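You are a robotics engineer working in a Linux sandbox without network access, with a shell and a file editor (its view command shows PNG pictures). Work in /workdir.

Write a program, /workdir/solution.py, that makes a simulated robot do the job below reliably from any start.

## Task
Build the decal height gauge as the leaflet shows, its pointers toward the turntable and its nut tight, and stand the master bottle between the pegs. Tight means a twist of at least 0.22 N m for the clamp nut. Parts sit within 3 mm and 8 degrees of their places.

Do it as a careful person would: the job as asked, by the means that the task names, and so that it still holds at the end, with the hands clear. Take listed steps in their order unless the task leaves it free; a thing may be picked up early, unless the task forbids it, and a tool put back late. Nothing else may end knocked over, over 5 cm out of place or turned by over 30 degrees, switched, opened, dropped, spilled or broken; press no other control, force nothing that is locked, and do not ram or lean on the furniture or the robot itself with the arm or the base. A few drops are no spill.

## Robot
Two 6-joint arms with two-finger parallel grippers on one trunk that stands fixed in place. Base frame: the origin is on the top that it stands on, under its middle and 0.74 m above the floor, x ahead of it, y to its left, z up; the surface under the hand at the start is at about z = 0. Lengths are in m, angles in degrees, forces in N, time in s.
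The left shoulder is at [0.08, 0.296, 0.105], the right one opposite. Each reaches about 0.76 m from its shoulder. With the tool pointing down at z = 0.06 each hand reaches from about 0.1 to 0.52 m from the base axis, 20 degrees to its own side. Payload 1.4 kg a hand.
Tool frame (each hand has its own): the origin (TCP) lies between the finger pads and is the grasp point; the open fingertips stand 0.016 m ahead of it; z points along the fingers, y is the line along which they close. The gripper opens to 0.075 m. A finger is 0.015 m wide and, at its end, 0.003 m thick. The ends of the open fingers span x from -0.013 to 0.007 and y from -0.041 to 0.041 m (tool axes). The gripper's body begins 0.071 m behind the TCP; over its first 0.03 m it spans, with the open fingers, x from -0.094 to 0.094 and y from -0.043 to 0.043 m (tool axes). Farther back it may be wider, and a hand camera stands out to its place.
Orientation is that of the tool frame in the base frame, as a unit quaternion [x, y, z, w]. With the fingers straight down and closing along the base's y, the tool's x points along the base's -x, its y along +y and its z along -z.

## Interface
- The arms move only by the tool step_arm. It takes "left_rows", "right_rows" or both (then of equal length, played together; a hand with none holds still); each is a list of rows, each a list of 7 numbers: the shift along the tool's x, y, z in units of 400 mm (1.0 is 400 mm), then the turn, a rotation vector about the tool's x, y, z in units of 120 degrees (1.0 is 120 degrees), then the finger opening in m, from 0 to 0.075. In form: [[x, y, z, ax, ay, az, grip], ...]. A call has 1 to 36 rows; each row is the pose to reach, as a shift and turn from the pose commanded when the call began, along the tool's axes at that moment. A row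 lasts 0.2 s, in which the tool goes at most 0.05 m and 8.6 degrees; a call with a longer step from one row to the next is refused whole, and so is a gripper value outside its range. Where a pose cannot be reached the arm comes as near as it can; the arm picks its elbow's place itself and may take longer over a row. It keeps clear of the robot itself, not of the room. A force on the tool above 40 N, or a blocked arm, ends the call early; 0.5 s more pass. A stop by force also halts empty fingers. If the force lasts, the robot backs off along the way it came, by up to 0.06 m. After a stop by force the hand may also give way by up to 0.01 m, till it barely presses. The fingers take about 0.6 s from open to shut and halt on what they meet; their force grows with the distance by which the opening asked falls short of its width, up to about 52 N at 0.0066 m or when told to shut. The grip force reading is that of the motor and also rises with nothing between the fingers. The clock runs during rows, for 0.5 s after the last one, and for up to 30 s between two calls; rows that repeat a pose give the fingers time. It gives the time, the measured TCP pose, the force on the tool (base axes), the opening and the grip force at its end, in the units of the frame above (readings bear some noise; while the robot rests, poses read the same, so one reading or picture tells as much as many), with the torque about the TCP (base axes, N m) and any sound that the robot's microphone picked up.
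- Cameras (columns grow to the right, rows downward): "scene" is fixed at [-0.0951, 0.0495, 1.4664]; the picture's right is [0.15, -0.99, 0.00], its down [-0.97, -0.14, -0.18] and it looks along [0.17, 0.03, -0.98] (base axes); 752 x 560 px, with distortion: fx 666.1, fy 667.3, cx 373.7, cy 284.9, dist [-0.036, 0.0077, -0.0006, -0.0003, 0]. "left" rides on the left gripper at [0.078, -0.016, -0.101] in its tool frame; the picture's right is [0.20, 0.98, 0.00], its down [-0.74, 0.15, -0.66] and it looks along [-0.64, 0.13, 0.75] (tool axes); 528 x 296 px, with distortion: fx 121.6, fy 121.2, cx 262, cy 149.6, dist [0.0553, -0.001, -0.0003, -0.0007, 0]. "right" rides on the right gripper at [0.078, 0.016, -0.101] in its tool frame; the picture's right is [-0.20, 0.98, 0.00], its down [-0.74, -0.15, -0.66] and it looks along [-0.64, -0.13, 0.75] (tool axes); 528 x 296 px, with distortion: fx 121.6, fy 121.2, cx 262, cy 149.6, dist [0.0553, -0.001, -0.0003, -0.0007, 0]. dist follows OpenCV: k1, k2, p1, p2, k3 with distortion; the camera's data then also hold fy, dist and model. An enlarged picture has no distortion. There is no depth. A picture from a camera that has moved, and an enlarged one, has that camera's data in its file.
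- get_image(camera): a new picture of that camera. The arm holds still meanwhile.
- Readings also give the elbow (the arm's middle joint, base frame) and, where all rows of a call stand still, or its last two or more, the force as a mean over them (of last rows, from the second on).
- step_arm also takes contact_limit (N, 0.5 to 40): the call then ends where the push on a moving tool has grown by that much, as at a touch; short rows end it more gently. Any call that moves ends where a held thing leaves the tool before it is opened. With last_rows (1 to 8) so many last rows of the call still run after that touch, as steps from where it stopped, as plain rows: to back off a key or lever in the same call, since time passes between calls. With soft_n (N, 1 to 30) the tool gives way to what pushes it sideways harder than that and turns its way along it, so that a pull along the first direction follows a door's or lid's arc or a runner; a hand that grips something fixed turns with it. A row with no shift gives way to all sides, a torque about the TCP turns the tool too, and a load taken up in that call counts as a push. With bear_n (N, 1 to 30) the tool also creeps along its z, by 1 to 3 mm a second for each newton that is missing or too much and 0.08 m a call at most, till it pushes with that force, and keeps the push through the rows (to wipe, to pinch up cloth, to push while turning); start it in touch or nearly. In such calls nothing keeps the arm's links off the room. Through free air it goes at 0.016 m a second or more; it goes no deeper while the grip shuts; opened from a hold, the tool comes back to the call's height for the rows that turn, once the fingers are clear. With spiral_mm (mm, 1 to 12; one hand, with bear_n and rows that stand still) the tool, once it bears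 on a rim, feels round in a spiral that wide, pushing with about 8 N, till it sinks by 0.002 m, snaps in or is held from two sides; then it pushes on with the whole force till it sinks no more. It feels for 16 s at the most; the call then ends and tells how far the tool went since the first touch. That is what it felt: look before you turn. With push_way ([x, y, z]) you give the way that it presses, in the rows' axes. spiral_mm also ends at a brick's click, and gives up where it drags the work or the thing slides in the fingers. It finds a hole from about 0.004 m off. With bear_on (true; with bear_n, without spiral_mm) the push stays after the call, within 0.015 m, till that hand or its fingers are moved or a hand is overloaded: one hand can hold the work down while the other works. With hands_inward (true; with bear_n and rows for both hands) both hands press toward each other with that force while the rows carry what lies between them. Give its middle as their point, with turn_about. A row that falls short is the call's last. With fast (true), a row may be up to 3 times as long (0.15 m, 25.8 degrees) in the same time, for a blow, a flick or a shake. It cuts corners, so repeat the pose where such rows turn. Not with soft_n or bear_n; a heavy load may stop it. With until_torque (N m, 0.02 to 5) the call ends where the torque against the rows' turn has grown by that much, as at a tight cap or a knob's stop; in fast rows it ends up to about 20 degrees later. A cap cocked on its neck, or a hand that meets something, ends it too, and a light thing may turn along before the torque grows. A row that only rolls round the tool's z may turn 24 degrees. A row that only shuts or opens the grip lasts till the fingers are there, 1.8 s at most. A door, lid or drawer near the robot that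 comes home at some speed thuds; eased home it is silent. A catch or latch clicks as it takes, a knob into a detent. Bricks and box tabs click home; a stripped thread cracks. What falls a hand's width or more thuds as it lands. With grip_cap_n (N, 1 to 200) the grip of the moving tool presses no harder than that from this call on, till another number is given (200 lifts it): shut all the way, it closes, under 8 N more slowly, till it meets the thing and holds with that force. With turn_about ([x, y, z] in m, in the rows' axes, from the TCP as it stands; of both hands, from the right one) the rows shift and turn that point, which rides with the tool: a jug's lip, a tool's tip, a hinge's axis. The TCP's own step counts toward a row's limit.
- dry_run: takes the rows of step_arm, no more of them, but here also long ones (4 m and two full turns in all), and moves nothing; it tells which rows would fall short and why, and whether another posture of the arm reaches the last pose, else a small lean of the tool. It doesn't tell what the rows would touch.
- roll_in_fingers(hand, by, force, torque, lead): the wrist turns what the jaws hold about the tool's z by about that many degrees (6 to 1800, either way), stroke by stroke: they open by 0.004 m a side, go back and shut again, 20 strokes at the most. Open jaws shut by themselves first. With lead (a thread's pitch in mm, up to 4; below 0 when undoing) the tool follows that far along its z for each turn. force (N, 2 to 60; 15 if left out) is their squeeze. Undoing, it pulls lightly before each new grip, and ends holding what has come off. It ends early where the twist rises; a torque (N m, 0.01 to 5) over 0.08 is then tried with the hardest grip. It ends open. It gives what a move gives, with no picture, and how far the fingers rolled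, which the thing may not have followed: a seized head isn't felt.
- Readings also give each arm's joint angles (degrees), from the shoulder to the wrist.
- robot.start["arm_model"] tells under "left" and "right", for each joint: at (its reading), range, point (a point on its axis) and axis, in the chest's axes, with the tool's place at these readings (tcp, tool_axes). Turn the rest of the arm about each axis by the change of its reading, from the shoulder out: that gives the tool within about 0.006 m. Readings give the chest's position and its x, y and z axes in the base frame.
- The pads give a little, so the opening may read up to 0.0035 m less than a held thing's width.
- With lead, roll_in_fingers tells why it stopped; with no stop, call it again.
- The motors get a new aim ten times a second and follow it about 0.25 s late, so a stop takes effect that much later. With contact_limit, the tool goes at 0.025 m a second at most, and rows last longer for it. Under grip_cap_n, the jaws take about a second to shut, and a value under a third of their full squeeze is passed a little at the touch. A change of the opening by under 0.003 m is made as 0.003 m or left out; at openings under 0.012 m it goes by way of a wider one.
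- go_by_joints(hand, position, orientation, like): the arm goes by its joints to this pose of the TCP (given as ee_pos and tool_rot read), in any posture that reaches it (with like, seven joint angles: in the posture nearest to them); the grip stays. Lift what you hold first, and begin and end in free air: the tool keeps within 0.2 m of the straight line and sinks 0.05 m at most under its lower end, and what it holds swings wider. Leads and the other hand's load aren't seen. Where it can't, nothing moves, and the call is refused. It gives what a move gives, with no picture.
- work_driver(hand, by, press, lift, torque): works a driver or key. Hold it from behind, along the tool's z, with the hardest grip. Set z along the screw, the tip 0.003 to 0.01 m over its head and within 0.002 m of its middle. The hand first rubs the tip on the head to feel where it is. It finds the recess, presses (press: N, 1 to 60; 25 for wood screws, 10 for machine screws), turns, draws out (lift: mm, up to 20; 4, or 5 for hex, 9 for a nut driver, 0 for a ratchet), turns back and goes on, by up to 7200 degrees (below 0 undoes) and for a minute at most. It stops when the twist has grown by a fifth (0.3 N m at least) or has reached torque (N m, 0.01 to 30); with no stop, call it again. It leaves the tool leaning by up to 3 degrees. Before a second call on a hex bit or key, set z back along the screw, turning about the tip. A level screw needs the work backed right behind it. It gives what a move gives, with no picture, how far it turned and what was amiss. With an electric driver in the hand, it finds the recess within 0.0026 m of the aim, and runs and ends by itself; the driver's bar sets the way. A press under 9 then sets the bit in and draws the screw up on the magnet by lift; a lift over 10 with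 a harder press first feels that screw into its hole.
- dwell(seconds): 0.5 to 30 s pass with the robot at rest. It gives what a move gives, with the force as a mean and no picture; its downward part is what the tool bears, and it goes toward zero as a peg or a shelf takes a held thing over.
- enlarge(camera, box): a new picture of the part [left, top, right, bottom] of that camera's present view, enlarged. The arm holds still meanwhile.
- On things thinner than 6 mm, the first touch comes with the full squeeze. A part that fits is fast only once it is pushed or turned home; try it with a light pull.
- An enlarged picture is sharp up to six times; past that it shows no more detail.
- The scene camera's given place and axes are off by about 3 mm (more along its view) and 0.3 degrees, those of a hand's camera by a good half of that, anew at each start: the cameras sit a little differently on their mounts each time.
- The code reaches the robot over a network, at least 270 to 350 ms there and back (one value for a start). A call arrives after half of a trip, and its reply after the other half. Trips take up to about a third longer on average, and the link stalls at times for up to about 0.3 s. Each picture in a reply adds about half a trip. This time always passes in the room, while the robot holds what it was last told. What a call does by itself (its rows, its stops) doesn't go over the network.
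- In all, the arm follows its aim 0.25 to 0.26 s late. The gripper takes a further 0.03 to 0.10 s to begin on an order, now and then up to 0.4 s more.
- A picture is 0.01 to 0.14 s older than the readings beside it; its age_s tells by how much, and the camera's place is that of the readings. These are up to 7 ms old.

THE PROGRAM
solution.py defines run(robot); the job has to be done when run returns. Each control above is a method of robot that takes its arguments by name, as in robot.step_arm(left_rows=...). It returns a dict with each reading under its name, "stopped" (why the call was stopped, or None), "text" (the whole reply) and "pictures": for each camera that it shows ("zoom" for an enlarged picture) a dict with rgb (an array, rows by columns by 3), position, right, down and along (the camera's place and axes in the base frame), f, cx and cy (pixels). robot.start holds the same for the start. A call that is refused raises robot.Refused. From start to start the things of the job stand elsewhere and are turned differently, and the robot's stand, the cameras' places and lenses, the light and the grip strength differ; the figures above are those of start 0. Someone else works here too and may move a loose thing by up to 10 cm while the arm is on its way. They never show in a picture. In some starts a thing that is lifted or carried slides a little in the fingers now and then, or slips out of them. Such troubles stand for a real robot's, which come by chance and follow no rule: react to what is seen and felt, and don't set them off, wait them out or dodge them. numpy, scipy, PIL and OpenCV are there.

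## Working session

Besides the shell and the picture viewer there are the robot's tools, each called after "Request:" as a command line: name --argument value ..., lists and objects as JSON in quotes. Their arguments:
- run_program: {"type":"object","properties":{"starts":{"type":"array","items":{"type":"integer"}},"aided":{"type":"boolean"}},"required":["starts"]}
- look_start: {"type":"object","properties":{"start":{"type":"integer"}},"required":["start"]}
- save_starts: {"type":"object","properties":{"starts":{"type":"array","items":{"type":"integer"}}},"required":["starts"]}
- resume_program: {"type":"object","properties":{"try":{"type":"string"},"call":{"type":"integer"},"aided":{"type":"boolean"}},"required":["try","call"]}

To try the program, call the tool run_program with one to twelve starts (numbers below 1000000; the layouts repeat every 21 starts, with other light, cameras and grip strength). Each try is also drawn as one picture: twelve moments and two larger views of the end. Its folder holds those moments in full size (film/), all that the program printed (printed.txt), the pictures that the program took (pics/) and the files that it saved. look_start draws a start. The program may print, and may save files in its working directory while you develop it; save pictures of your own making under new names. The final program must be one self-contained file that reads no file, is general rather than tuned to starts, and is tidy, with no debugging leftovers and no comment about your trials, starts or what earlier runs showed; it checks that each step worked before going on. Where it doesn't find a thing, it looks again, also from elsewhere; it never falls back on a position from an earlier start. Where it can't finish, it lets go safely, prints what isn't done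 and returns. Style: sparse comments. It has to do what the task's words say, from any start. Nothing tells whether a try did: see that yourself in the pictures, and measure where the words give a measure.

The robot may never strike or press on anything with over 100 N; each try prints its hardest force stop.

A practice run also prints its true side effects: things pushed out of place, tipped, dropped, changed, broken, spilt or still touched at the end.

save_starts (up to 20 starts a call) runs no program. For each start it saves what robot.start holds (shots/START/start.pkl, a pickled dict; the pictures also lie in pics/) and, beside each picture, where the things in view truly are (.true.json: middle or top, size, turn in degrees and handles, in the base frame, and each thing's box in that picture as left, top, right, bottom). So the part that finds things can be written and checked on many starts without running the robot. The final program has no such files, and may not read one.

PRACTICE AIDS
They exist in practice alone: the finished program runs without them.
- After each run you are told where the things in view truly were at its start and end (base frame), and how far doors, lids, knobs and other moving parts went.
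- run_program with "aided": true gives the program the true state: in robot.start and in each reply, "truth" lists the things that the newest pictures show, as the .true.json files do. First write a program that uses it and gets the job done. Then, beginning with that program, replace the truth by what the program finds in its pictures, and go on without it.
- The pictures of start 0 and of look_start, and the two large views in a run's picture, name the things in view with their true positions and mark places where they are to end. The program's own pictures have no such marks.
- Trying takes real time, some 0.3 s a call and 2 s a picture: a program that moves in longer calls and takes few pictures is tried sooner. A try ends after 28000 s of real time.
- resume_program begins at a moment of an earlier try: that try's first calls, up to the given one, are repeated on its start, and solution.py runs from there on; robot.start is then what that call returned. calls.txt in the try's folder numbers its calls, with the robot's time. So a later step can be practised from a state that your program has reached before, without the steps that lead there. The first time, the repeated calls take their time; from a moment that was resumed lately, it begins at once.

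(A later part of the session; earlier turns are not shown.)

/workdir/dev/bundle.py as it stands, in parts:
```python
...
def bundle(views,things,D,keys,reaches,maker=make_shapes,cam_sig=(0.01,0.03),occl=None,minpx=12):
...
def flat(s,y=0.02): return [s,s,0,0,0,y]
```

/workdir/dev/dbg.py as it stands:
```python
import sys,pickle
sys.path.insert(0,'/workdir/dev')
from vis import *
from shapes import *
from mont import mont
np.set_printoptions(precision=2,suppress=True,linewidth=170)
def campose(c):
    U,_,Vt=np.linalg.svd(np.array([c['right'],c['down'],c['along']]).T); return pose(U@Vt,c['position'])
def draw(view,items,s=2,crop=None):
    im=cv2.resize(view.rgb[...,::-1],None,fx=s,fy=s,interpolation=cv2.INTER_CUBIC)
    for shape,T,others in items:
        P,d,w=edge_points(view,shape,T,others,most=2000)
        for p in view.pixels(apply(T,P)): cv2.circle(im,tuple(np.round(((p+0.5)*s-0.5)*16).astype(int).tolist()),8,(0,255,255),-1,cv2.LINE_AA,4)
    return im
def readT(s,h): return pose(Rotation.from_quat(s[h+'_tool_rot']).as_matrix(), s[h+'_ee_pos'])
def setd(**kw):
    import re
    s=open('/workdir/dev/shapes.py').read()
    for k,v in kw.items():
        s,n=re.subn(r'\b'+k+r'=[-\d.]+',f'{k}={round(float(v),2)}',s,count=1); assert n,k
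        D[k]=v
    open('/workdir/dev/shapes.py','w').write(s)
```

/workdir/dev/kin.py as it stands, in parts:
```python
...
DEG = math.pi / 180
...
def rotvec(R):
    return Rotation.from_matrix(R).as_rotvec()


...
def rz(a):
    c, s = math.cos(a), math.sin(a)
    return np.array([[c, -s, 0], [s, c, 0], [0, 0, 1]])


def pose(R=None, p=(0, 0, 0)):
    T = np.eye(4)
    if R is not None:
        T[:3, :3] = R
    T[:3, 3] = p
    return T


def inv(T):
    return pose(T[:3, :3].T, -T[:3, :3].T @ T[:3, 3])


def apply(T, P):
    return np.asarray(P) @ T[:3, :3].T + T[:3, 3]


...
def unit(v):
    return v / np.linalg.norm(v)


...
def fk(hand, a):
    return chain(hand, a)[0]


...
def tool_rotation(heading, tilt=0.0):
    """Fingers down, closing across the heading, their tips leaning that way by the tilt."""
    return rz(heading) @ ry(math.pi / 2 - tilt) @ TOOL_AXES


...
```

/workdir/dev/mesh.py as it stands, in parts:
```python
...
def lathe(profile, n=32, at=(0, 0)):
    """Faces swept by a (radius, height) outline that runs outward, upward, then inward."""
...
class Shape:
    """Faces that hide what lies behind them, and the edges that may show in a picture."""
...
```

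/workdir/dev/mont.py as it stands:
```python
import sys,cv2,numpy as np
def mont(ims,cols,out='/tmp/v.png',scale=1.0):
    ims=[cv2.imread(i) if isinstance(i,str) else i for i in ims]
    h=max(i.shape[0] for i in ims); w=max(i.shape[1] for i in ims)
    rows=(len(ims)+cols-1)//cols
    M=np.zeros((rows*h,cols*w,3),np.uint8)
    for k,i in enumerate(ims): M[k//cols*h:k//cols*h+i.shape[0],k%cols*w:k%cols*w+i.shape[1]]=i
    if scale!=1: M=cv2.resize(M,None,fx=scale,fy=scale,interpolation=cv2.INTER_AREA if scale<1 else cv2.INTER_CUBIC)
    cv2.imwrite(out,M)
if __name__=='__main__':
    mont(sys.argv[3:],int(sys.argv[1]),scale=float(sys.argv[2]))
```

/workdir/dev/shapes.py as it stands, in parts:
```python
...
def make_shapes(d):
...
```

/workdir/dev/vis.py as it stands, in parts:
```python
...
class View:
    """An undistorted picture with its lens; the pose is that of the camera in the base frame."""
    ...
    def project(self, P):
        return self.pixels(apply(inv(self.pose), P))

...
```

View /tmp/v.png

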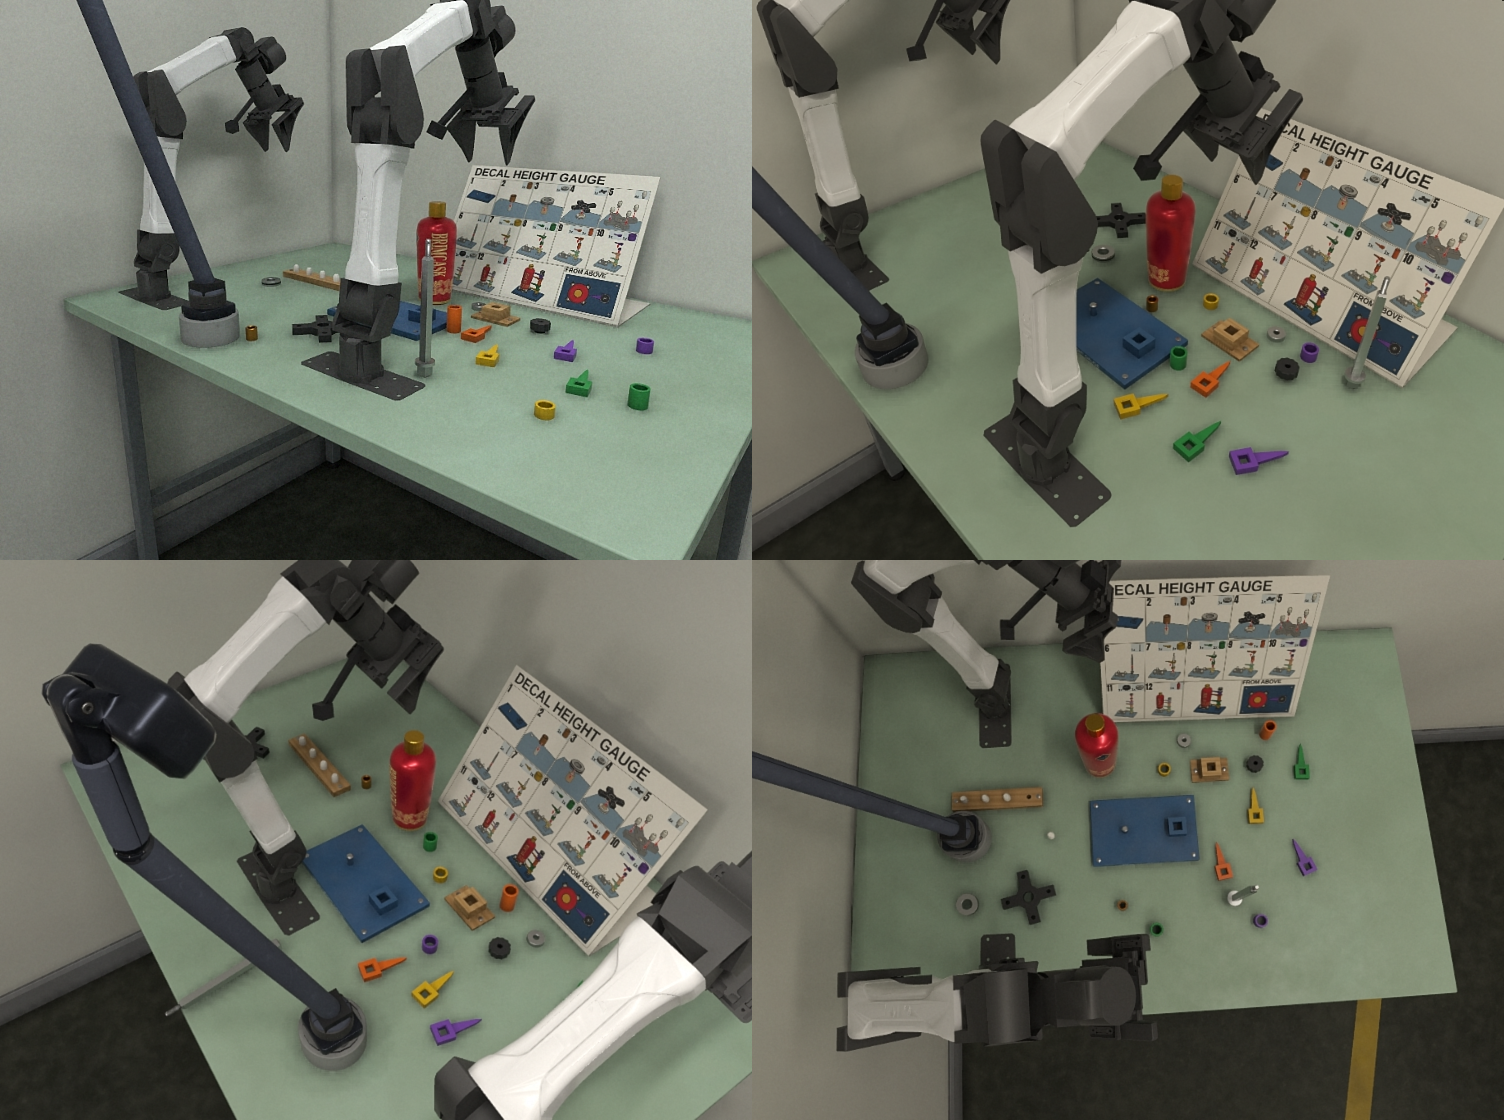

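```bash
cd /workdir/dev; cat > data.py <<'EOF'
from dbg import *
import glob,json,os
LAY=list(range(15))+[36,16,38,18,19,20]
def rundir(s): return f'/workdir/runs/{"009" if s<=10 else "010"}_start{s}'
def load(s): return pickle.load(open(rundir(s)+'/log.pkl','rb'))
def start(s): return pickle.load(open(f'/workdir/shots/{s}/start.pkl','rb'))
def truth(s):
    out=[]
    for f in glob.glob(f'/workdir/shots/{s}/pics/*.true.json'):
        for t in json.load(open(f))['things']:
            if not any(t['name']==u['name'] and np.allclose(t['centre'],u['centre'],atol=0.003) for u in out): out.append(t)
    return out
def plate_of(s):
    P={0:(0.295,0.2255,90),5:(0.37,-0.005,180),8:(0.195,0.23,90),18:(0.188,-0.124,135)}
    for k in (1,9,13,14,36,38): P[k]=(0.295,0.23,90)
    for k in (7,11,12,16,19): P[k]=(0.295,-0.17,90)
    for k in (2,3,4,6,10,20): P[k]=(0.371,0.1656,45)
    x,y,a=P[s]; return pose(rz(a*DEG),(x,y,0))
def undist(c):
    if 'dist' not in c: return c
    K=np.array([[c['f'],0,c['cx']],[0,c['fy'],c['cy']],[0,0,1]]); K2=K.copy(); K2[1,1]=c['f']
    d=dict(c); d['rgb']=cv2.undistort(c['rgb'],K,np.array(c['dist'],float),None,K2); del d['dist']; return d
def rawray(c,u,v):
    K=np.array([[c['f'],0,c['cx']],[0,c['fy'],c['cy']],[0,0,1]])
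    x=cv2.undistortPoints(np.array([[[u,v]]],float),K,np.array(c['dist'],float))[0,0]
    return campose(c)[:3,:3]@[*x,1]
EOF
python - <<'EOF'
from data import *
def g(s,u,v,z=0,fr=True):
    c=load(s)[1]['r']['pictures']['scene']; d=rawray(c,u,v); p=c['position']+d*(z-c['position'][2])/d[2]
    return (apply(inv(plate_of(s)),p) if fr else p)*1000
def tri(obs,fr=True):
    A=np.zeros((3,3)); b=np.zeros(3); L=[]
    for s,u,v in obs:
        c=load(s)[1]['r']['pictures']['scene']; I=inv(plate_of(s)) if fr else np.eye(4); d=I[:3,:3]@unit(rawray(c,u,v)); o=apply(I,c['position'])
        M=np.eye(3)-np.outer(d,d); A+=M; b+=M@o; L.append((M,o))
    p=np.linalg.solve(A,b); return p*1000,[round(np.linalg.norm(M@(p-o))*1000) for M,o in L]
print('table 5',g(5,864-752,655-560),g(5,1392-752,627-560),g(5,1457-752,991-560))
print('table 11',g(11,65,298),g(11,331,243)); print('table19',g(19,756-752,268),g(19,1456-752,325)); print('table8',g(8,65,766-560))
print('leaf BL',g(5,1103-752,721-560),g(8,439,803-560),g(19,1194-752,263))
print('leaf BR',g(5,1295-752,716-560),g(8,587,953-560),g(19,1400-752,385),g(11,619,324))
print('leaf foot',g(19,1457-752,329),g(11,651,303))
print('leaf TR',tri([(5,1330-752,575-560),(8,707,809-560),(11,659,176)]))
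print('leaf TL',tri([(8,518,667-560),(11,470,167),(19,1262-752,110)]))
print('armplate',[g(19,u-752,v,0.002,False) for u,v in ((985,433),(1075,527),(1112,498))])
print('post',tri([(11,209,318),(19,893-752,350),(8,333,1030-560),(5,963-752,832-560)],False))
for s in (11,19,8,5,0,1): print(s,load(s)[1]['r']['pictures']['scene']['position'])
EOF
python mont.py 2 1.0 ../runs/010_start11/pics/003_zoom.png ../runs/010_start11/pics/004_zoom.png ../runs/010_start11/pics/006_zoom.png ../runs/010_start11/pics/007_zoom.png
```

```text
table 5 [ 609.38 -442.3     0.  ] [-600.36 -438.04    0.  ] [-599.98  372.33    0.  ]
table 11 [620.13 361.86   0.  ] [ 613.76 -435.2     0.  ]
table19 [575.72 376.16   0.  ] [-387.4  -425.24    0.  ]
table8 [597.46 357.13   0.  ]
leaf BL [  76.11 -245.53    0.  ] [  84.55 -236.64    0.  ] [  27.92 -231.82    0.  ]
leaf BR [-346.14 -231.77    0.  ] [-326.89 -237.49    0.  ] [-388.7  -232.91    0.  ] [-333.96 -254.69    0.  ]
leaf foot [-392.97 -416.9     0.  ] [-336.23 -434.03    0.  ]
leaf TR (array([-338.87, -374.21,  270.15]), [4, 5, 4])
leaf TL (array([  67.08, -384.76,  258.24]), [15, 20, 33])
armplate [array([  22.97, -208.5 ,    2.  ]), array([  24.32, -402.54,    2.  ]), array([  83.89, -403.72,    2.  ])]
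post (array([-0.82, -0.53, 35.86]), [3, 6, 4, 3])
11 [-0.55 -0.86  0.37]
19 [-0.21 -0.74  0.71]
8 [-0.19 -0.41  0.97]
5 [ 0.31 -0.25  1.08]
0 [-0.1   0.05  1.47]
1 [-0.28  0.19  1.4 ]
```

View /tmp/v.png

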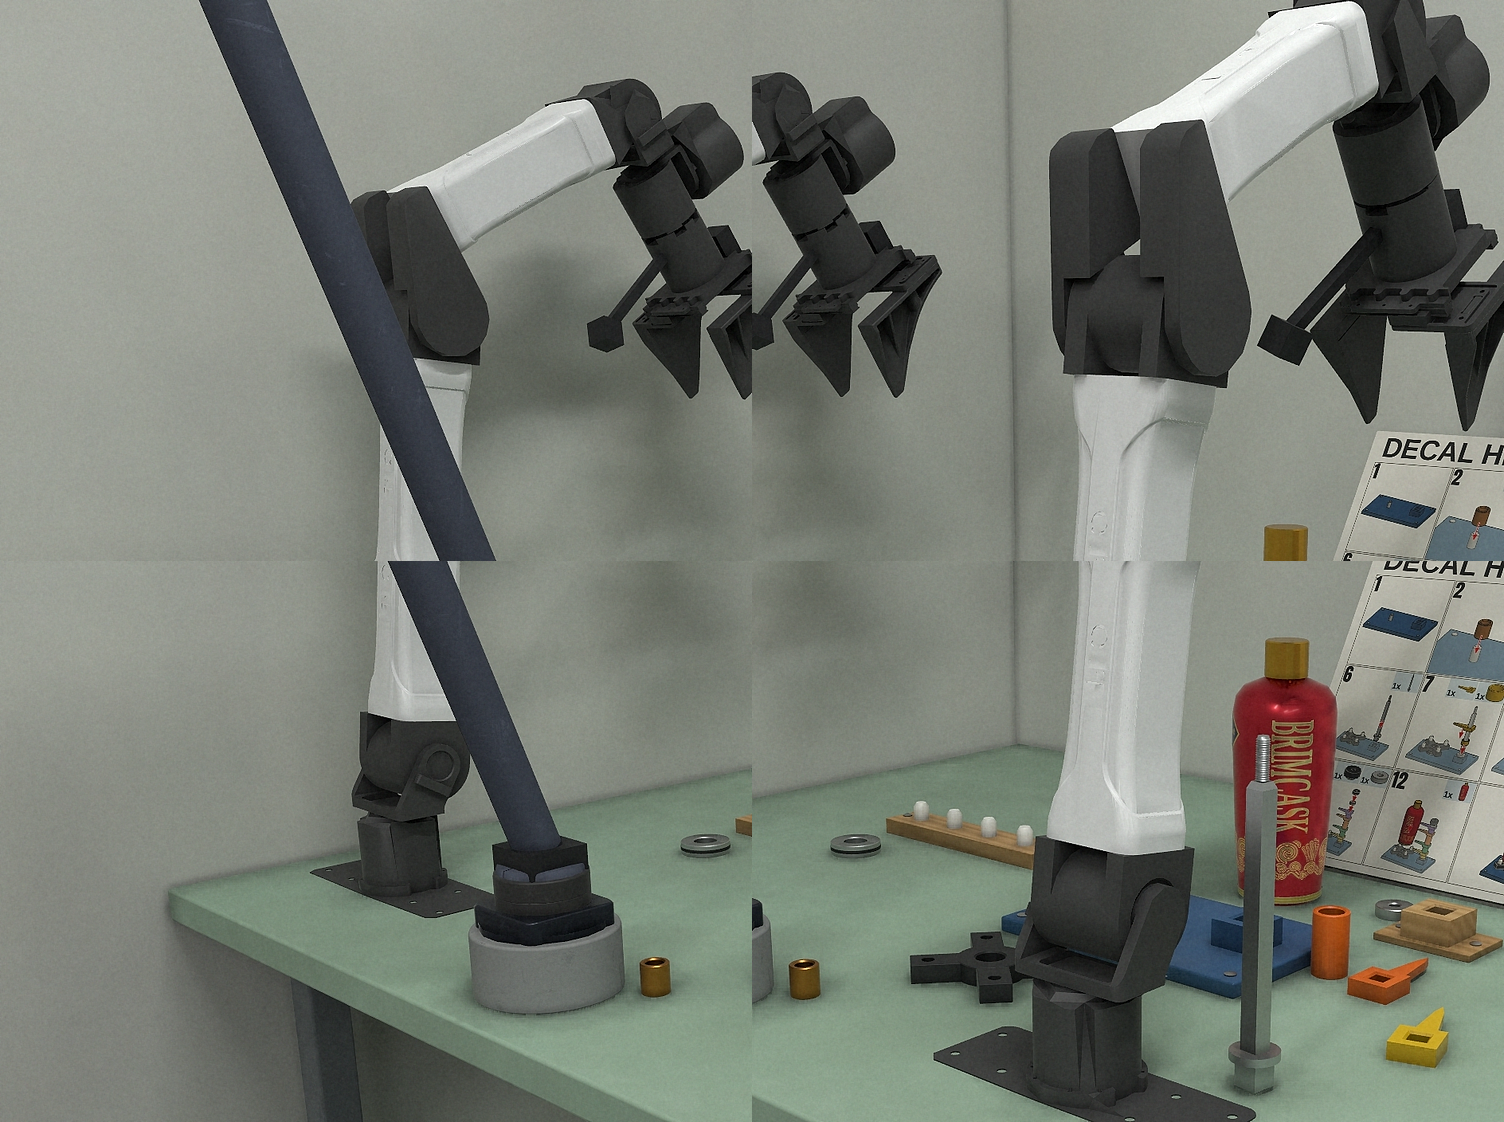

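```bash
cd /workdir/dev
python - <<'EOF'
from data import *
l=load(11)
for e in l[1:]:
    c=list(e['r']['pictures'].values())[0]
    print(e['cam'],c['rgb'].shape,round(c['f'],1),round(c['cx'],1),round(c['cy'],1),np.array(c['along'])*100,np.array(c['position'])*1000,[k for k in c if k not in('rgb','f','cx','cy','along','position','right','down')])
def onplane(s,u,v,y=0):
    c=load(s)[1]['r']['pictures']['scene']; d=rawray(c,u,v); return (c['position']+d*(y-c['position'][1])/d[1])*1000
print([onplane(11,*p) for p in ((203,280),(88,0),(209,345),(181,335))])
print([onplane(8,u,v-560) for u,v in ((328,1005),(135,848),(95,760),(80,700),(140,715),(210,750),(100,650))])
for s in (0,7,12,13,14):
    c=load(s)[1]['r']['pictures']['scene']; print(s,c['f'],c['dist'],c['rgb'].shape)
for s in LAY:
    st=start(s); c=st['pictures']['left']; T=inv(readT(st,'left'))@campose(c); print(s,round(c['f'],1),c['rgb'].shape,T[:3,3]*1000,rotvec(T[:3,:3])/DEG,c['dist'][:2], st['pictures']['scene']['position'],round(st['pictures']['scene']['f']))
EOF
```

```text
scene (560, 752, 3) 600.4 373.7 284.9 [ 72.29  63.8  -26.52] [-547.3 -859.4  366.8] ['fy', 'dist', 'model', 'age_s']
scene (561, 752, 3) 1524.6 966.7 736.1 [ 72.29  63.8  -26.52] [-547.3 -859.4  366.8] ['age_s']
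scene (561, 752, 3) 1546.8 369.7 739.3 [ 72.29  63.8  -26.52] [-547.3 -859.4  366.8] ['age_s']
scene (561, 752, 3) 1520.8 -226.2 735.2 [ 72.29  63.8  -26.52] [-547.3 -859.4  366.8] ['age_s']
scene (561, 752, 3) 1533.6 967.8 292.5 [ 72.29  63.8  -26.52] [-547.3 -859.4  366.8] ['age_s']
scene (561, 752, 3) 1556.0 369.8 292.9 [ 72.29  63.8  -26.52] [-547.3 -859.4  366.8] ['age_s']
scene (561, 752, 3) 1530.6 -227.5 292.6 [ 72.29  63.8  -26.52] [-547.3 -859.4  366.8] ['age_s']
scene (561, 752, 3) 1523.0 966.5 -150.9 [ 72.29  63.8  -26.52] [-547.3 -859.4  366.8] ['age_s']
scene (561, 752, 3) 1545.7 369.7 -153.5 [ 72.29  63.8  -26.52] [-547.3 -859.4  366.8] ['age_s']
scene (561, 752, 3) 1519.5 -225.9 -150.3 [ 72.29  63.8  -26.52] [-547.3 -859.4  366.8] ['age_s']
left (296, 528, 3) 129.8 261.9 149.2 [ 94.99  12.36 -28.72] [281.8 277.4 349.5] ['age_s']
left (296, 528, 3) 247.3 260.0 151.0 [ 94.99  12.36 -28.71] [281.8 277.4 349.5] ['age_s']
left (296, 528, 3) 257.1 259.8 295.5 [ 94.99  12.36 -28.7 ] [281.8 277.4 349.5] ['age_s']
right (296, 528, 3) 129.8 261.9 149.2 [ 94.83 -12.38 -29.22] [ 283.7 -278.8  348. ] ['age_s']
right (296, 528, 3) 247.3 260.0 151.0 [ 94.84 -12.38 -29.21] [ 283.7 -278.8  348.1] ['age_s']
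right (296, 528, 3) 257.1 259.8 295.5 [ 94.84 -12.38 -29.19] [ 283.7 -278.8  348.1] ['age_s']
[array([ -7.46,   0.  , 107.54]), array([-151.65,    0.  ,  523.53]), array([-5.73,  0.  , -9.38]), array([-57.28,   0.  ,  23.12])]
[array([ -0.44,   0.  , 115.57]), array([-156.7 ,    0.  ,  547.33]), array([-159.36,    0.  ,  644.38]), array([-153.81,    0.  ,  694.06]), array([-120.07,    0.  ,  667.02]), array([-77.33,   0.  , 614.2 ]), array([-131.38,   -0.  ,  723.55])]
0 666.1 [-0.04  0.01 -0.   -0.    0.  ] (560, 752, 3)
7 569.0 [-0.04  0.01 -0.   -0.    0.  ] (560, 752, 3)
12 543.1 [-0.04  0.01 -0.   -0.    0.  ] (560, 752, 3)
13 722.7 [-0.04  0.01 -0.   -0.    0.  ] (560, 752, 3)
14 605.8 [-0.04  0.01 -0.   -0.    0.  ] (560, 752, 3)
0 121.6 (296, 528, 3) [  77.71  -15.23 -101.66] [-34.34 -27.95  74.7 ] [ 0.06 -0.  ] [-0.1   0.05  1.47] 666
1 121.6 (296, 528, 3) [  76.22  -16.17 -102.08] [-34.36 -27.92  74.72] [ 0.06 -0.  ] [-0.28  0.19  1.4 ] 723
2 121.6 (296, 528, 3) [  77.42  -15.07 -101.77] [-34.32 -27.95  74.63] [ 0.06 -0.  ] [0.24 0.55 1.46] 723
3 121.6 (296, 528, 3) [  76.91  -15.77 -101.7 ] [-34.35 -28.02  74.79] [ 0.06 -0.  ] [0.22 0.34 1.1 ] 604
4 121.6 (296, 528, 3) [  77.5   -15.16 -101.91] [-34.43 -27.94  74.64] [ 0.06 -0.  ] [0.14 0.46 1.48] 723
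5 121.6 (296, 528, 3) [  77.01  -17.24 -101.81] [-34.33 -27.77  74.67] [ 0.06 -0.  ] [ 0.31 -0.25  1.08] 530
6 121.6 (296, 528, 3) [  78.82  -15.96 -101.98] [-34.39 -27.89  74.79] [ 0.06 -0.  ] [0.03 0.51 1.47] 723
7 121.6 (296, 528, 3) [  78.01  -14.86 -102.18] [-34.18 -28.06  74.78] [ 0.06 -0.  ] [ 0.05 -0.2   1.11] 569
8 121.6 (296, 528, 3) [  78.59  -17.01 -102.05] [-34.5  -27.89  74.73] [ 0.06 -0.  ] [-0.19 -0.41  0.97] 680
9 121.6 (296, 528, 3) [  77.    -15.07 -102.26] [-34.41 -27.81  74.71] [ 0.06 -0.  ] [-0.03  0.1   1.13] 550
10 121.6 (296, 528, 3) [  76.67  -16.48 -101.95] [-34.36 -27.92  74.72] [ 0.06 -0.  ] [-0.1   0.46  1.41] 723
11 121.6 (296, 528, 3) [  77.29  -17.22 -102.06] [-34.34 -27.9   74.8 ] [ 0.06 -0.  ] [-0.55 -0.86  0.37] 600
12 121.6 (296, 528, 3) [  77.7   -17.12 -102.11] [-34.3  -28.1   74.68] [ 0.06 -0.  ] [0.   0.14 1.13] 543
13 121.6 (296, 528, 3) [  76.93  -16.47 -101.86] [-34.29 -28.2   74.7 ] [ 0.06 -0.  ] [-0.09  0.05  1.45] 723
14 121.6 (296, 528, 3) [  77.46  -14.75 -101.82] [-34.48 -28.02  74.72] [ 0.06 -0.  ] [0.01 0.38 1.21] 606
36 121.6 (296, 528, 3) [  78.77  -15.49 -102.02] [-34.29 -28.    74.72] [ 0.06 -0.  ] [0.03 0.26 1.11] 555
16 121.6 (296, 528, 3) [  78.12  -17.06 -101.66] [-34.35 -27.87  74.78] [ 0.06 -0.  ] [-0.09 -0.28  1.45] 723
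38 121.6 (296, 528, 3) [  76.68  -16.84 -101.84] [-34.39 -28.01  74.6 ] [ 0.06 -0.  ] [0.06 0.14 1.18] 612
18 121.6 (296, 528, 3) [  76.97  -16.7  -101.27] [-34.26 -28.04  74.75] [ 0.06 -0.  ] [-0.22 -0.46  1.41] 723
19 121.6 (296, 528, 3) [  78.47  -15.3  -101.44] [-34.28 -28.06  74.8 ] [ 0.06 -0.  ] [-0.21 -0.74  0.71] 632
20 121.6 (296, 528, 3) [  78.36  -16.88 -102.07] [-34.36 -27.92  74.68] [ 0.06 -0.  ] [0.16 0.29 1.12] 560
```

```bash
mkdir -p /workdir/src; cd /workdir/src; cat > a_kin.py <<'EOF'
"""Builds the decal height gauge and stands the master bottle on its turntable."""
import math
from collections import namedtuple

import cv2
import numpy as np

EX, EY, EZ = np.eye(3)
DEG = math.pi / 180
MM = 0.001


class Trouble(Exception):
    """A step did not work."""


# Geometry. Most of it takes single values and stacks of them alike.

def turns(axis, angle):
    c, s = np.cos(angle), np.sin(angle)
    R = np.zeros(np.shape(angle) + (3, 3))
    i, j = (axis + 1) % 3, (axis + 2) % 3
    R[..., axis, axis] = 1
    R[..., i, i] = R[..., j, j] = c
    R[..., j, i], R[..., i, j] = s, -s
    return R


def pose(R=np.eye(3), p=(0, 0, 0)):
    T = np.zeros(np.broadcast_shapes(np.shape(R)[:-2], np.shape(p)[:-1]) + (4, 4))
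    T[..., :3, :3], T[..., :3, 3], T[..., 3, 3] = R, p, 1
    return T


def shift(x=0.0, y=0.0, z=0.0):
    return pose(p=np.stack(np.broadcast_arrays(x, y, z), -1))


def spin(angle, axis=2):
    return pose(turns(axis, angle))


def inv(T):
    R = np.swapaxes(T[..., :3, :3], -1, -2)
    return pose(R, -(R @ T[..., :3, 3:])[..., 0])


def apply(T, P):
    return np.asarray(P) @ np.swapaxes(T[..., :3, :3], -1, -2) + (T[:3, 3] if T.ndim == 2 else T[..., None, :3, 3])


def rot(v):
    return cv2.Rodrigues(np.array(v, float))[0]


def rotvec(R):
    v = np.array([R[2, 1] - R[1, 2], R[0, 2] - R[2, 0], R[1, 0] - R[0, 1]]) / 2
    s = norm(v)
    return v * math.atan2(s, (R[0, 0] + R[1, 1] + R[2, 2] - 1) / 2) / s if s > 1e-12 else v


def from_quaternion(q):
    v = np.array(q[:3], float)
    return rot(v * 2 * math.atan2(norm(v), q[3]) / max(norm(v), 1e-12))


def twist(x):
    return pose(rot(x[3:]), x[:3])


def screw(T):
    """Carries a small motion (shift, turn) out of the frame T into the frame that T is given in."""
    A = np.zeros((6, 6))
    A[:3, :3] = A[3:, 3:] = T[:3, :3]
    A[:3, 3:] = np.cross(T[:3, 3], T[:3, :3].T).T
    return A


def norm(v):
    return np.sqrt(np.square(v).sum(-1))


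def wrap(a, period=2 * math.pi):
    return (a + period / 2) % period - period / 2


def yaw_of(T):
    return math.atan2(T[1, 0], T[0, 0])


def spread(shift_mm, turn_deg):
    return np.concatenate([np.broadcast_to(shift_mm, 3) * MM, np.broadcast_to(turn_deg, 3) * DEG])


# The arms' kinematics.

SIDE = {'left': 1.0, 'right': -1.0}
UPPER, FORE, FORE_UP, WRIST, HAND, HAND_OFF = 0.264, 0.245, 0.06, 0.074, 0.1663, 0.044
JOINT_AXES = (2, 1, 1, 1, 2, 0)
JOINT_PLACES = ((0, 0, 0), (0.02, 0, 0), (0, 0, UPPER), (FORE, 0, FORE_UP), (WRIST, 0, 0), (0, 0, 0))
TOOL = pose(turns(1, math.pi / 2), (HAND, 0, -HAND_OFF))


def links(q):
    """The frames of five links and the tool, seen from the arm's root."""
    frames = [spin(q[..., 0])]
    for j in range(1, 6):
        frames.append(frames[-1] @ pose(turns(JOINT_AXES[j], q[..., j]), JOINT_PLACES[j]))
    frames[5] = frames[5] @ TOOL
    return np.stack(frames, -3)


def joint_lines(frames):
    return frames[[0, 1, 2, 3, 4, 4], :3, 3], frames[[0, 1, 2, 3, 4, 4], :3, JOINT_AXES]


def jacobian(frames, point):
    P, A = joint_lines(frames)
    return np.vstack([np.cross(A, point - P).T, A.T])


def solve_joints(T):
    """Joint angles for a tool pose seen from the root, whatever their limits; NaN where it is out of reach."""
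    wrist = T @ inv(TOOL)
    w = wrist[..., :3, 3]
    swing, out = np.arctan2(w[..., 1], w[..., 0]), norm(w[..., :2])
    M = turns(2, -swing) @ wrist[..., :3, :3]
    pitch = wrap(np.arctan2(-M[..., 2, 0], M[..., 0, 0]) - math.pi / 2) + math.pi / 2
    r, z = out - 0.02 - WRIST * np.cos(pitch), w[..., 2] + WRIST * np.sin(pitch)
    d, fore = np.hypot(r, z), math.hypot(FORE, FORE_UP)
    with np.errstate(invalid='ignore'):
        upper = np.arctan2(r, z) - np.arccos((UPPER ** 2 + d * d - fore ** 2) / (2 * UPPER * d))
    lower = math.atan2(FORE_UP, FORE) - np.arctan2(z - UPPER * np.cos(upper), r - UPPER * np.sin(upper))
    return np.stack([swing, upper, lower - upper, pitch - lower, np.arcsin(np.clip(M[..., 1, 0], -1, 1)),
                     np.arctan2(-M[..., 1, 2], M[..., 1, 1])], -1)


def aimed(heading, tilt):
    """The tool's turn with fingers down, closing across the heading, their tips leaning that way by the tilt."""
    return spin(heading) @ spin(math.pi - tilt, 1)
EOF
python - <<'EOF'
import sys; sys.path.insert(0,'/workdir/dev')
import kin as K, numpy as np
from a_kin import *
rng=np.random.default_rng(0)
for i in range(3):
    q=np.array([0.3,0.4,-0.2,1.0,0.3,-0.7])+rng.normal(0,0.2,6)
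    T=shift(0.06,0.3,0.105)@links(q)[5]
    print(abs(T-K.fk('left',q)).max(), abs(solve_joints(links(q)[5])-q).max(), abs(aimed(0.3,0.4)[:3,:3]-K.tool_rotation(0.3,0.4)).max(), abs(jacobian(links(q),links(q)[5,:3,3])-K.jacobian('left',q)).max())
Q=q+rng.normal(0,0.1,(100,6)); print(abs(solve_joints(links(Q)[:,5])-Q).max())
EOF
cd ../dev; python - <<'EOF'
from data import *
from meas import *
# bottle side views
ims=[]
for s,n,xy in ((11,'007',None),(19,'007',(0.46,-0.09))):
    print([ (t['name'],t['centre'],t['size']) for t in truth(s) if 'bottle' in t['name'] or 'nut' in t['name']])
for s in LAY:
    print(s,[ (t['name'][:8],t['centre'],t['size']) for t in truth(s) if t['name'].split()[-1] not in ('bush','bearing','cross','peg','column','spacer','pointer','washer')])
EOF
```

```text
1.6653345369377348e-16 3.608224830031759e-16 5.551115123125783e-17 1.3877787807814457e-16
1.1102230246251565e-16 6.661338147750939e-16 5.551115123125783e-17 1.1102230246251565e-16
2.220446049250313e-16 6.106226635438361e-16 5.551115123125783e-17 2.220446049250313e-16
2.220446049250313e-15
[]
[]
0 []
1 []
2 []
3 []
4 []
5 []
6 []
7 []
8 []
9 []
10 []
11 []
12 []
13 []
14 []
36 []
16 []
38 []
18 []
19 []
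20 []
```

```bash
cd /workdir/dev; python - <<'EOF'
from data import *
from bundle import bundle,flat
import shapes
def maker(d):
    S=make_shapes(d)
    from types import SimpleNamespace as N
    e=N(**d)
    S['bottle']=Shape(lathe([(0,0),(e.b0-2,0),(e.b0,3),(e.b1,40),(e.b15,80),(e.b2,120),(e.b3,150),(e.b4,163),(e.b5,171),(e.b6,176),(e.cap_r,e.bz),(e.cap_r,e.cap_z),(0,e.cap_z)],48))
    return S
KN={'bronze bush':'bush','thrust bearing':'bearing','turntable cross':'cross','centring peg':'peg','square column':'column','thick washer':'washer'}
def tpose(t):
    k=KN.get(t['name'],t['name']); yaw=t['yaw']*DEG; p=np.array([*t['centre'][:2],t['foot_top_z'][0]])
    if 'pointer' in k: yaw+=np.pi; p[:2]-=0.0245*np.array([np.cos(yaw),np.sin(yaw)]); k='pointer'
    if k=='cross': yaw+=np.pi/4
    return k,pose(rz(yaw),p)
out=[]
for s,tile,xy in ((11,6,None),(8,6,(0.354,0.31)),(19,4,None),(19,7,None)):
    l=load(s); 
for s,tiles,xy in ((11,[6],(11,436,303)),(8,[6,3],(0.354,0.31)),(19,[6,3],(19,1168-752,283))):
    l=load(s); views=[]
    if len(xy)==3:
        c=l[1]['r']['pictures']['scene']; d=rawray(c,*xy[1:]); xy=(c['position']-d*c['position'][2]/d[2])[:2]
    for k in tiles:
        c=l[k]['r']['pictures']['zoom']; views.append(View(c,campose(c)))
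    things=[[*tpose(t),flat(0.0005)] for t in truth(s) if t['tilt']==0]+[['plate',plate_of(s),flat(0.001,0.005)]]
    DD=dict(D,b0=29.5,b1=31.5,b15=33.5,b2=35.5,b3=36.5,b4=34,b5=28,b6=20,bz=178,cap_z=208)
    bundle(views,things,DD,[],[9,9,6,6,4,3,2.5],maker,cam_sig=(0.003,0.005))
    things.append(['bottle',pose(None,(*xy,0)),[0.02,0.02,0,0,0,0]])
    bundle(views,things,DD,[],[12,12,9,9,6,6,4,3,2.5],maker,cam_sig=(0.0003,0.0005))
    bundle(views,things,DD,['b0','b1','b15','b2','b3','b4','b5','b6','bz','cap_r','cap_z'],[4,3,3,2.5,2.5,2.5],maker,cam_sig=(0.0003,0.0005))
    print(things[-1][1][:3,3]*1000)
    v=views[0]; S=maker(DD); im=draw(v,[(S['bottle'],inv(v.pose)@things[-1][1],[])],2)
    u,w=(v.project(apply(things[-1][1],[0,0,0.104]))*2).astype(int)
    im=cv2.copyMakeBorder(im,400,400,400,400,0); out.append(im[w+400-330:w+400+330,u+400-160:u+400+160])
mont(out,3)
EOF
```

```text
bush:0.93 bearing:0.83 cross:0.61 peg:0.46 peg:0.45 peg:0.45 peg:0.46 column:0.82 yellow spacer:0.00 pointer:0.81 green spacer:0.00 pointer:0.00 orange spacer:0.92 pointer:0.85 purple spacer:0.00 pointer:0.00 plate:0.48

bush:0.92 bearing:0.83 cross:0.61 peg:0.46 peg:0.45 peg:0.41 peg:0.51 column:0.82 yellow spacer:0.00 pointer:0.81 green spacer:0.00 pointer:0.00 orange spacer:0.92 pointer:0.84 purple spacer:0.00 pointer:0.00 plate:0.49 bottle:0.34
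b0=27.95(0.42) b1=31.69(0.39) b15=33.60(0.22) b2=35.72(0.31) b3=36.32(0.32) b4=34.65(0.43) b5=28.37(0.64) b6=19.60(0.90) bz=178.35(0.42) cap_r=12.82(0.23) cap_z=207.60(0.28)
bush:0.93 bearing:0.83 cross:0.61 peg:0.46 peg:0.45 peg:0.41 peg:0.51 column:0.82 yellow spacer:0.00 pointer:0.81 green spacer:0.00 pointer:0.00 orange spacer:0.92 pointer:0.84 purple spacer:0.00 pointer:0.00 plate:0.49 bottle:0.65
[ 439.9  -167.56   -0.  ]

bush:0.89 bearing:0.01 cross:0.34 peg:0.64 peg:0.65 peg:0.63 peg:0.70 yellow spacer:0.89 pointer:0.00 green spacer:0.88 pointer:0.00 orange spacer:0.40 pointer:0.00 purple spacer:0.87 pointer:0.00 plate:0.74

bush:0.89 bearing:0.00 cross:0.32 peg:0.64 peg:0.66 peg:0.63 peg:0.70 yellow spacer:0.87 pointer:0.00 green spacer:0.87 pointer:0.00 orange spacer:0.36 pointer:0.00 purple spacer:0.87 pointer:0.00 plate:0.74 bottle:0.34
b0=29.51(0.34) b1=31.29(0.32) b15=33.49(1.00) b2=35.21(0.32) b3=36.60(0.46) b4=34.32(0.47) b5=27.85(0.62) b6=20.00(1.00) bz=177.87(0.47) cap_r=15.89(0.13) cap_z=207.17(0.41)
bush:0.89 bearing:0.01 cross:0.32 peg:0.64 peg:0.65 peg:0.64 peg:0.70 yellow spacer:0.87 pointer:0.00 green spacer:0.88 pointer:0.00 orange spacer:0.46 pointer:0.00 purple spacer:0.87 pointer:0.00 plate:0.73 bottle:0.42
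[354.75 310.99  -0.  ]

bush:0.42 bearing:0.33 cross:0.57 peg:0.01 peg:0.04 peg:0.00 peg:0.00 column:0.00 yellow spacer:0.78 pointer:0.00 green spacer:0.24 pointer:0.00 orange spacer:0.03 pointer:0.44 purple spacer:0.00 pointer:0.00 plate:0.28

bush:0.85 bearing:0.54 cross:0.64 peg:0.01 peg:0.02 peg:0.01 peg:0.01 column:0.00 yellow spacer:0.88 pointer:0.00 green spacer:0.83 pointer:0.00 orange spacer:0.02 pointer:0.83 purple spacer:0.00 pointer:0.00 plate:0.61 bottle:0.22
b0=30.16(0.33) b1=32.49(0.31) b15=33.97(0.50) b2=35.76(0.56) b3=36.75(0.50) b4=33.79(0.45) b5=27.78(0.65) b6=20.00(1.00) bz=178.27(0.44) cap_r=15.38(0.20) cap_z=208.51(0.36)
bush:0.84 bearing:0.54 cross:0.64 peg:0.01 peg:0.02 peg:0.01 peg:0.01 column:0.00 yellow spacer:0.88 pointer:0.00 green spacer:0.83 pointer:0.00 orange spacer:0.02 pointer:0.83 purple spacer:0.00 pointer:0.00 plate:0.60 bottle:0.26
[ 455.98 -146.13    0.  ]
```

View /tmp/v.png

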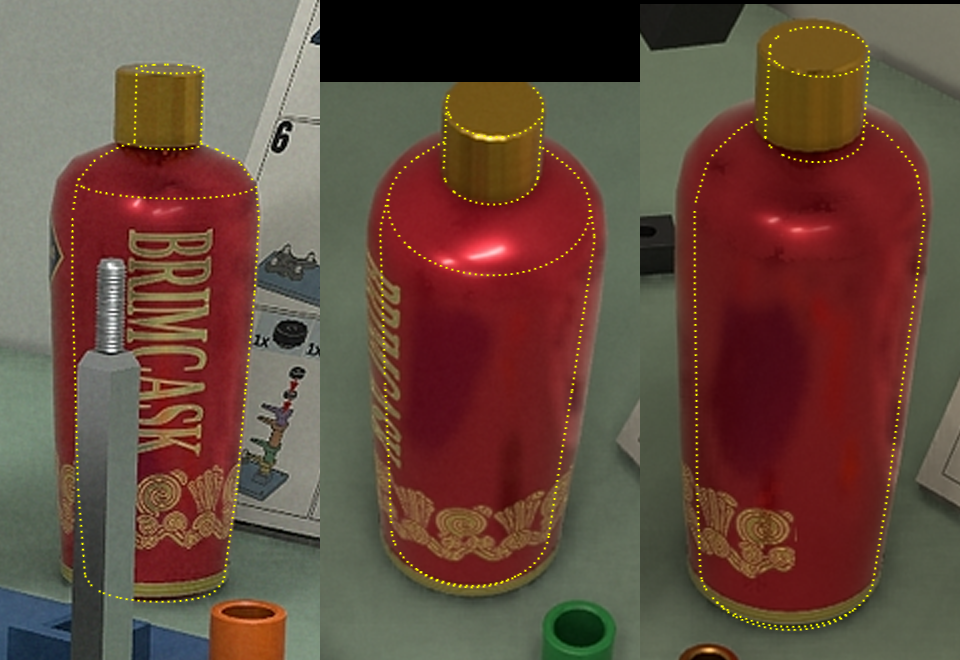

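```bash
cd /workdir/dev; cat >> data.py <<'EOF'
KN={'bronze bush':'bush','thrust bearing':'bearing','turntable cross':'cross','centring peg':'peg','square column':'column','thick washer':'washer'}
def tpose(t):
    k=KN.get(t['name'],t['name']); yaw=t['yaw']*DEG; p=np.array([*t['centre'][:2],t['foot_top_z'][0]])
    if 'pointer' in k: yaw+=np.pi; p[:2]-=0.0245*np.array([np.cos(yaw),np.sin(yaw)])
    if k=='cross': yaw+=np.pi/4
    return k,pose(rz(yaw),p)
EOF
python - <<'EOF'
from data import *
from bundle import bundle,flat
def maker(d):
    S=make_shapes(d)
    from types import SimpleNamespace as N
    e=N(**d)
    for c in ('yellow','green','orange','purple'): S[c+' pointer']=S['pointer']
    S['bottle']=Shape(lathe([(0,0),(e.b0-2,0),(e.b0,3),(e.b1,40),(e.b15,80),(e.b2,120),(e.b3,148),(e.b4,160),(e.b5,168),(e.b6,174),(e.cap_r,e.bz),(e.cap_r,e.cap_z),(0,e.cap_z)],48))
    return S
out=[]
for s,tiles,xy in ((11,[6],(0.4399-0.002,-0.1676+0.0035)),(8,[6,3],(0.354,0.31)),(19,[6,3],(0.453,-0.147))):
    l=load(s); views=[]
    for k in tiles:
        c=l[k]['r']['pictures']['zoom']; views.append(View(c,campose(c)))
    things=[[*tpose(t),flat(0.0005)] for t in truth(s) if t['tilt']==0]+[['plate',plate_of(s),flat(0.001,0.005)]]
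    DD=dict(D,b0=33.5,b1=35.5,b15=37.5,b2=39.5,b3=40.5,b4=39,b5=34,b6=26,bz=178,cap_z=208,cap_r=17)
    import io,contextlib
    with contextlib.redirect_stdout(io.StringIO()):
        bundle(views,things,DD,[],[9,9,6,6,4,3,2.5],maker,cam_sig=(0.003,0.005))
        things.append(['bottle',pose(None,(*xy,0)),[0.02,0.02,0,0,0,0]])
        bundle(views,things,DD,[],[12,12,9,9,6,6,4,3,2.5],maker,cam_sig=(0.0003,0.0005))
    bundle(views,things[-1:],DD,['b0','b1','b15','b2','b3','b4','b5','b6','bz','cap_r','cap_z'],[4,3,3,2.5,2.5,2.5],maker,cam_sig=(0.00001,0.00001))
    print(things[-1][1][:3,3]*1000)
    v=views[0]; S=maker(DD); im=draw(v,[(S['bottle'],inv(v.pose)@things[-1][1],[])],2)
    u,w=(v.project(apply(things[-1][1],[0,0,0.104]))*2).astype(int)
    im=cv2.copyMakeBorder(im,400,400,400,400,0); out.append(im[w+400-330:w+400+330,u+400-160:u+400+160])
mont(out,3)
EOF
```

```text
b0=32.45(0.37) b1=35.57(1.00) b15=37.74(0.19) b2=39.72(0.22) b3=40.57(0.29) b4=39.23(0.39) b5=35.50(0.48) b6=26.82(0.62) bz=178.21(0.39) cap_r=16.61(0.16) cap_z=207.80(0.22)
bottle:0.81
[ 434.33 -166.45    0.  ]
b0=33.94(0.27) b1=35.32(1.00) b15=37.47(0.23) b2=39.53(1.00) b3=40.48(0.15) b4=39.03(0.17) b5=34.73(0.28) b6=26.00(1.00) bz=178.20(0.43) cap_r=16.67(0.11) cap_z=207.43(0.39)
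bottle:0.76
[354.53 311.25   0.  ]
b0=33.13(0.22) b1=35.77(0.18) b15=37.83(0.17) b2=39.74(0.19) b3=40.64(0.19) b4=39.51(0.17) b5=35.27(0.18) b6=26.00(1.00) bz=178.79(0.30) cap_r=16.47(0.10) cap_z=207.07(0.21)
bottle:0.78
[ 458.85 -141.12    0.  ]
```

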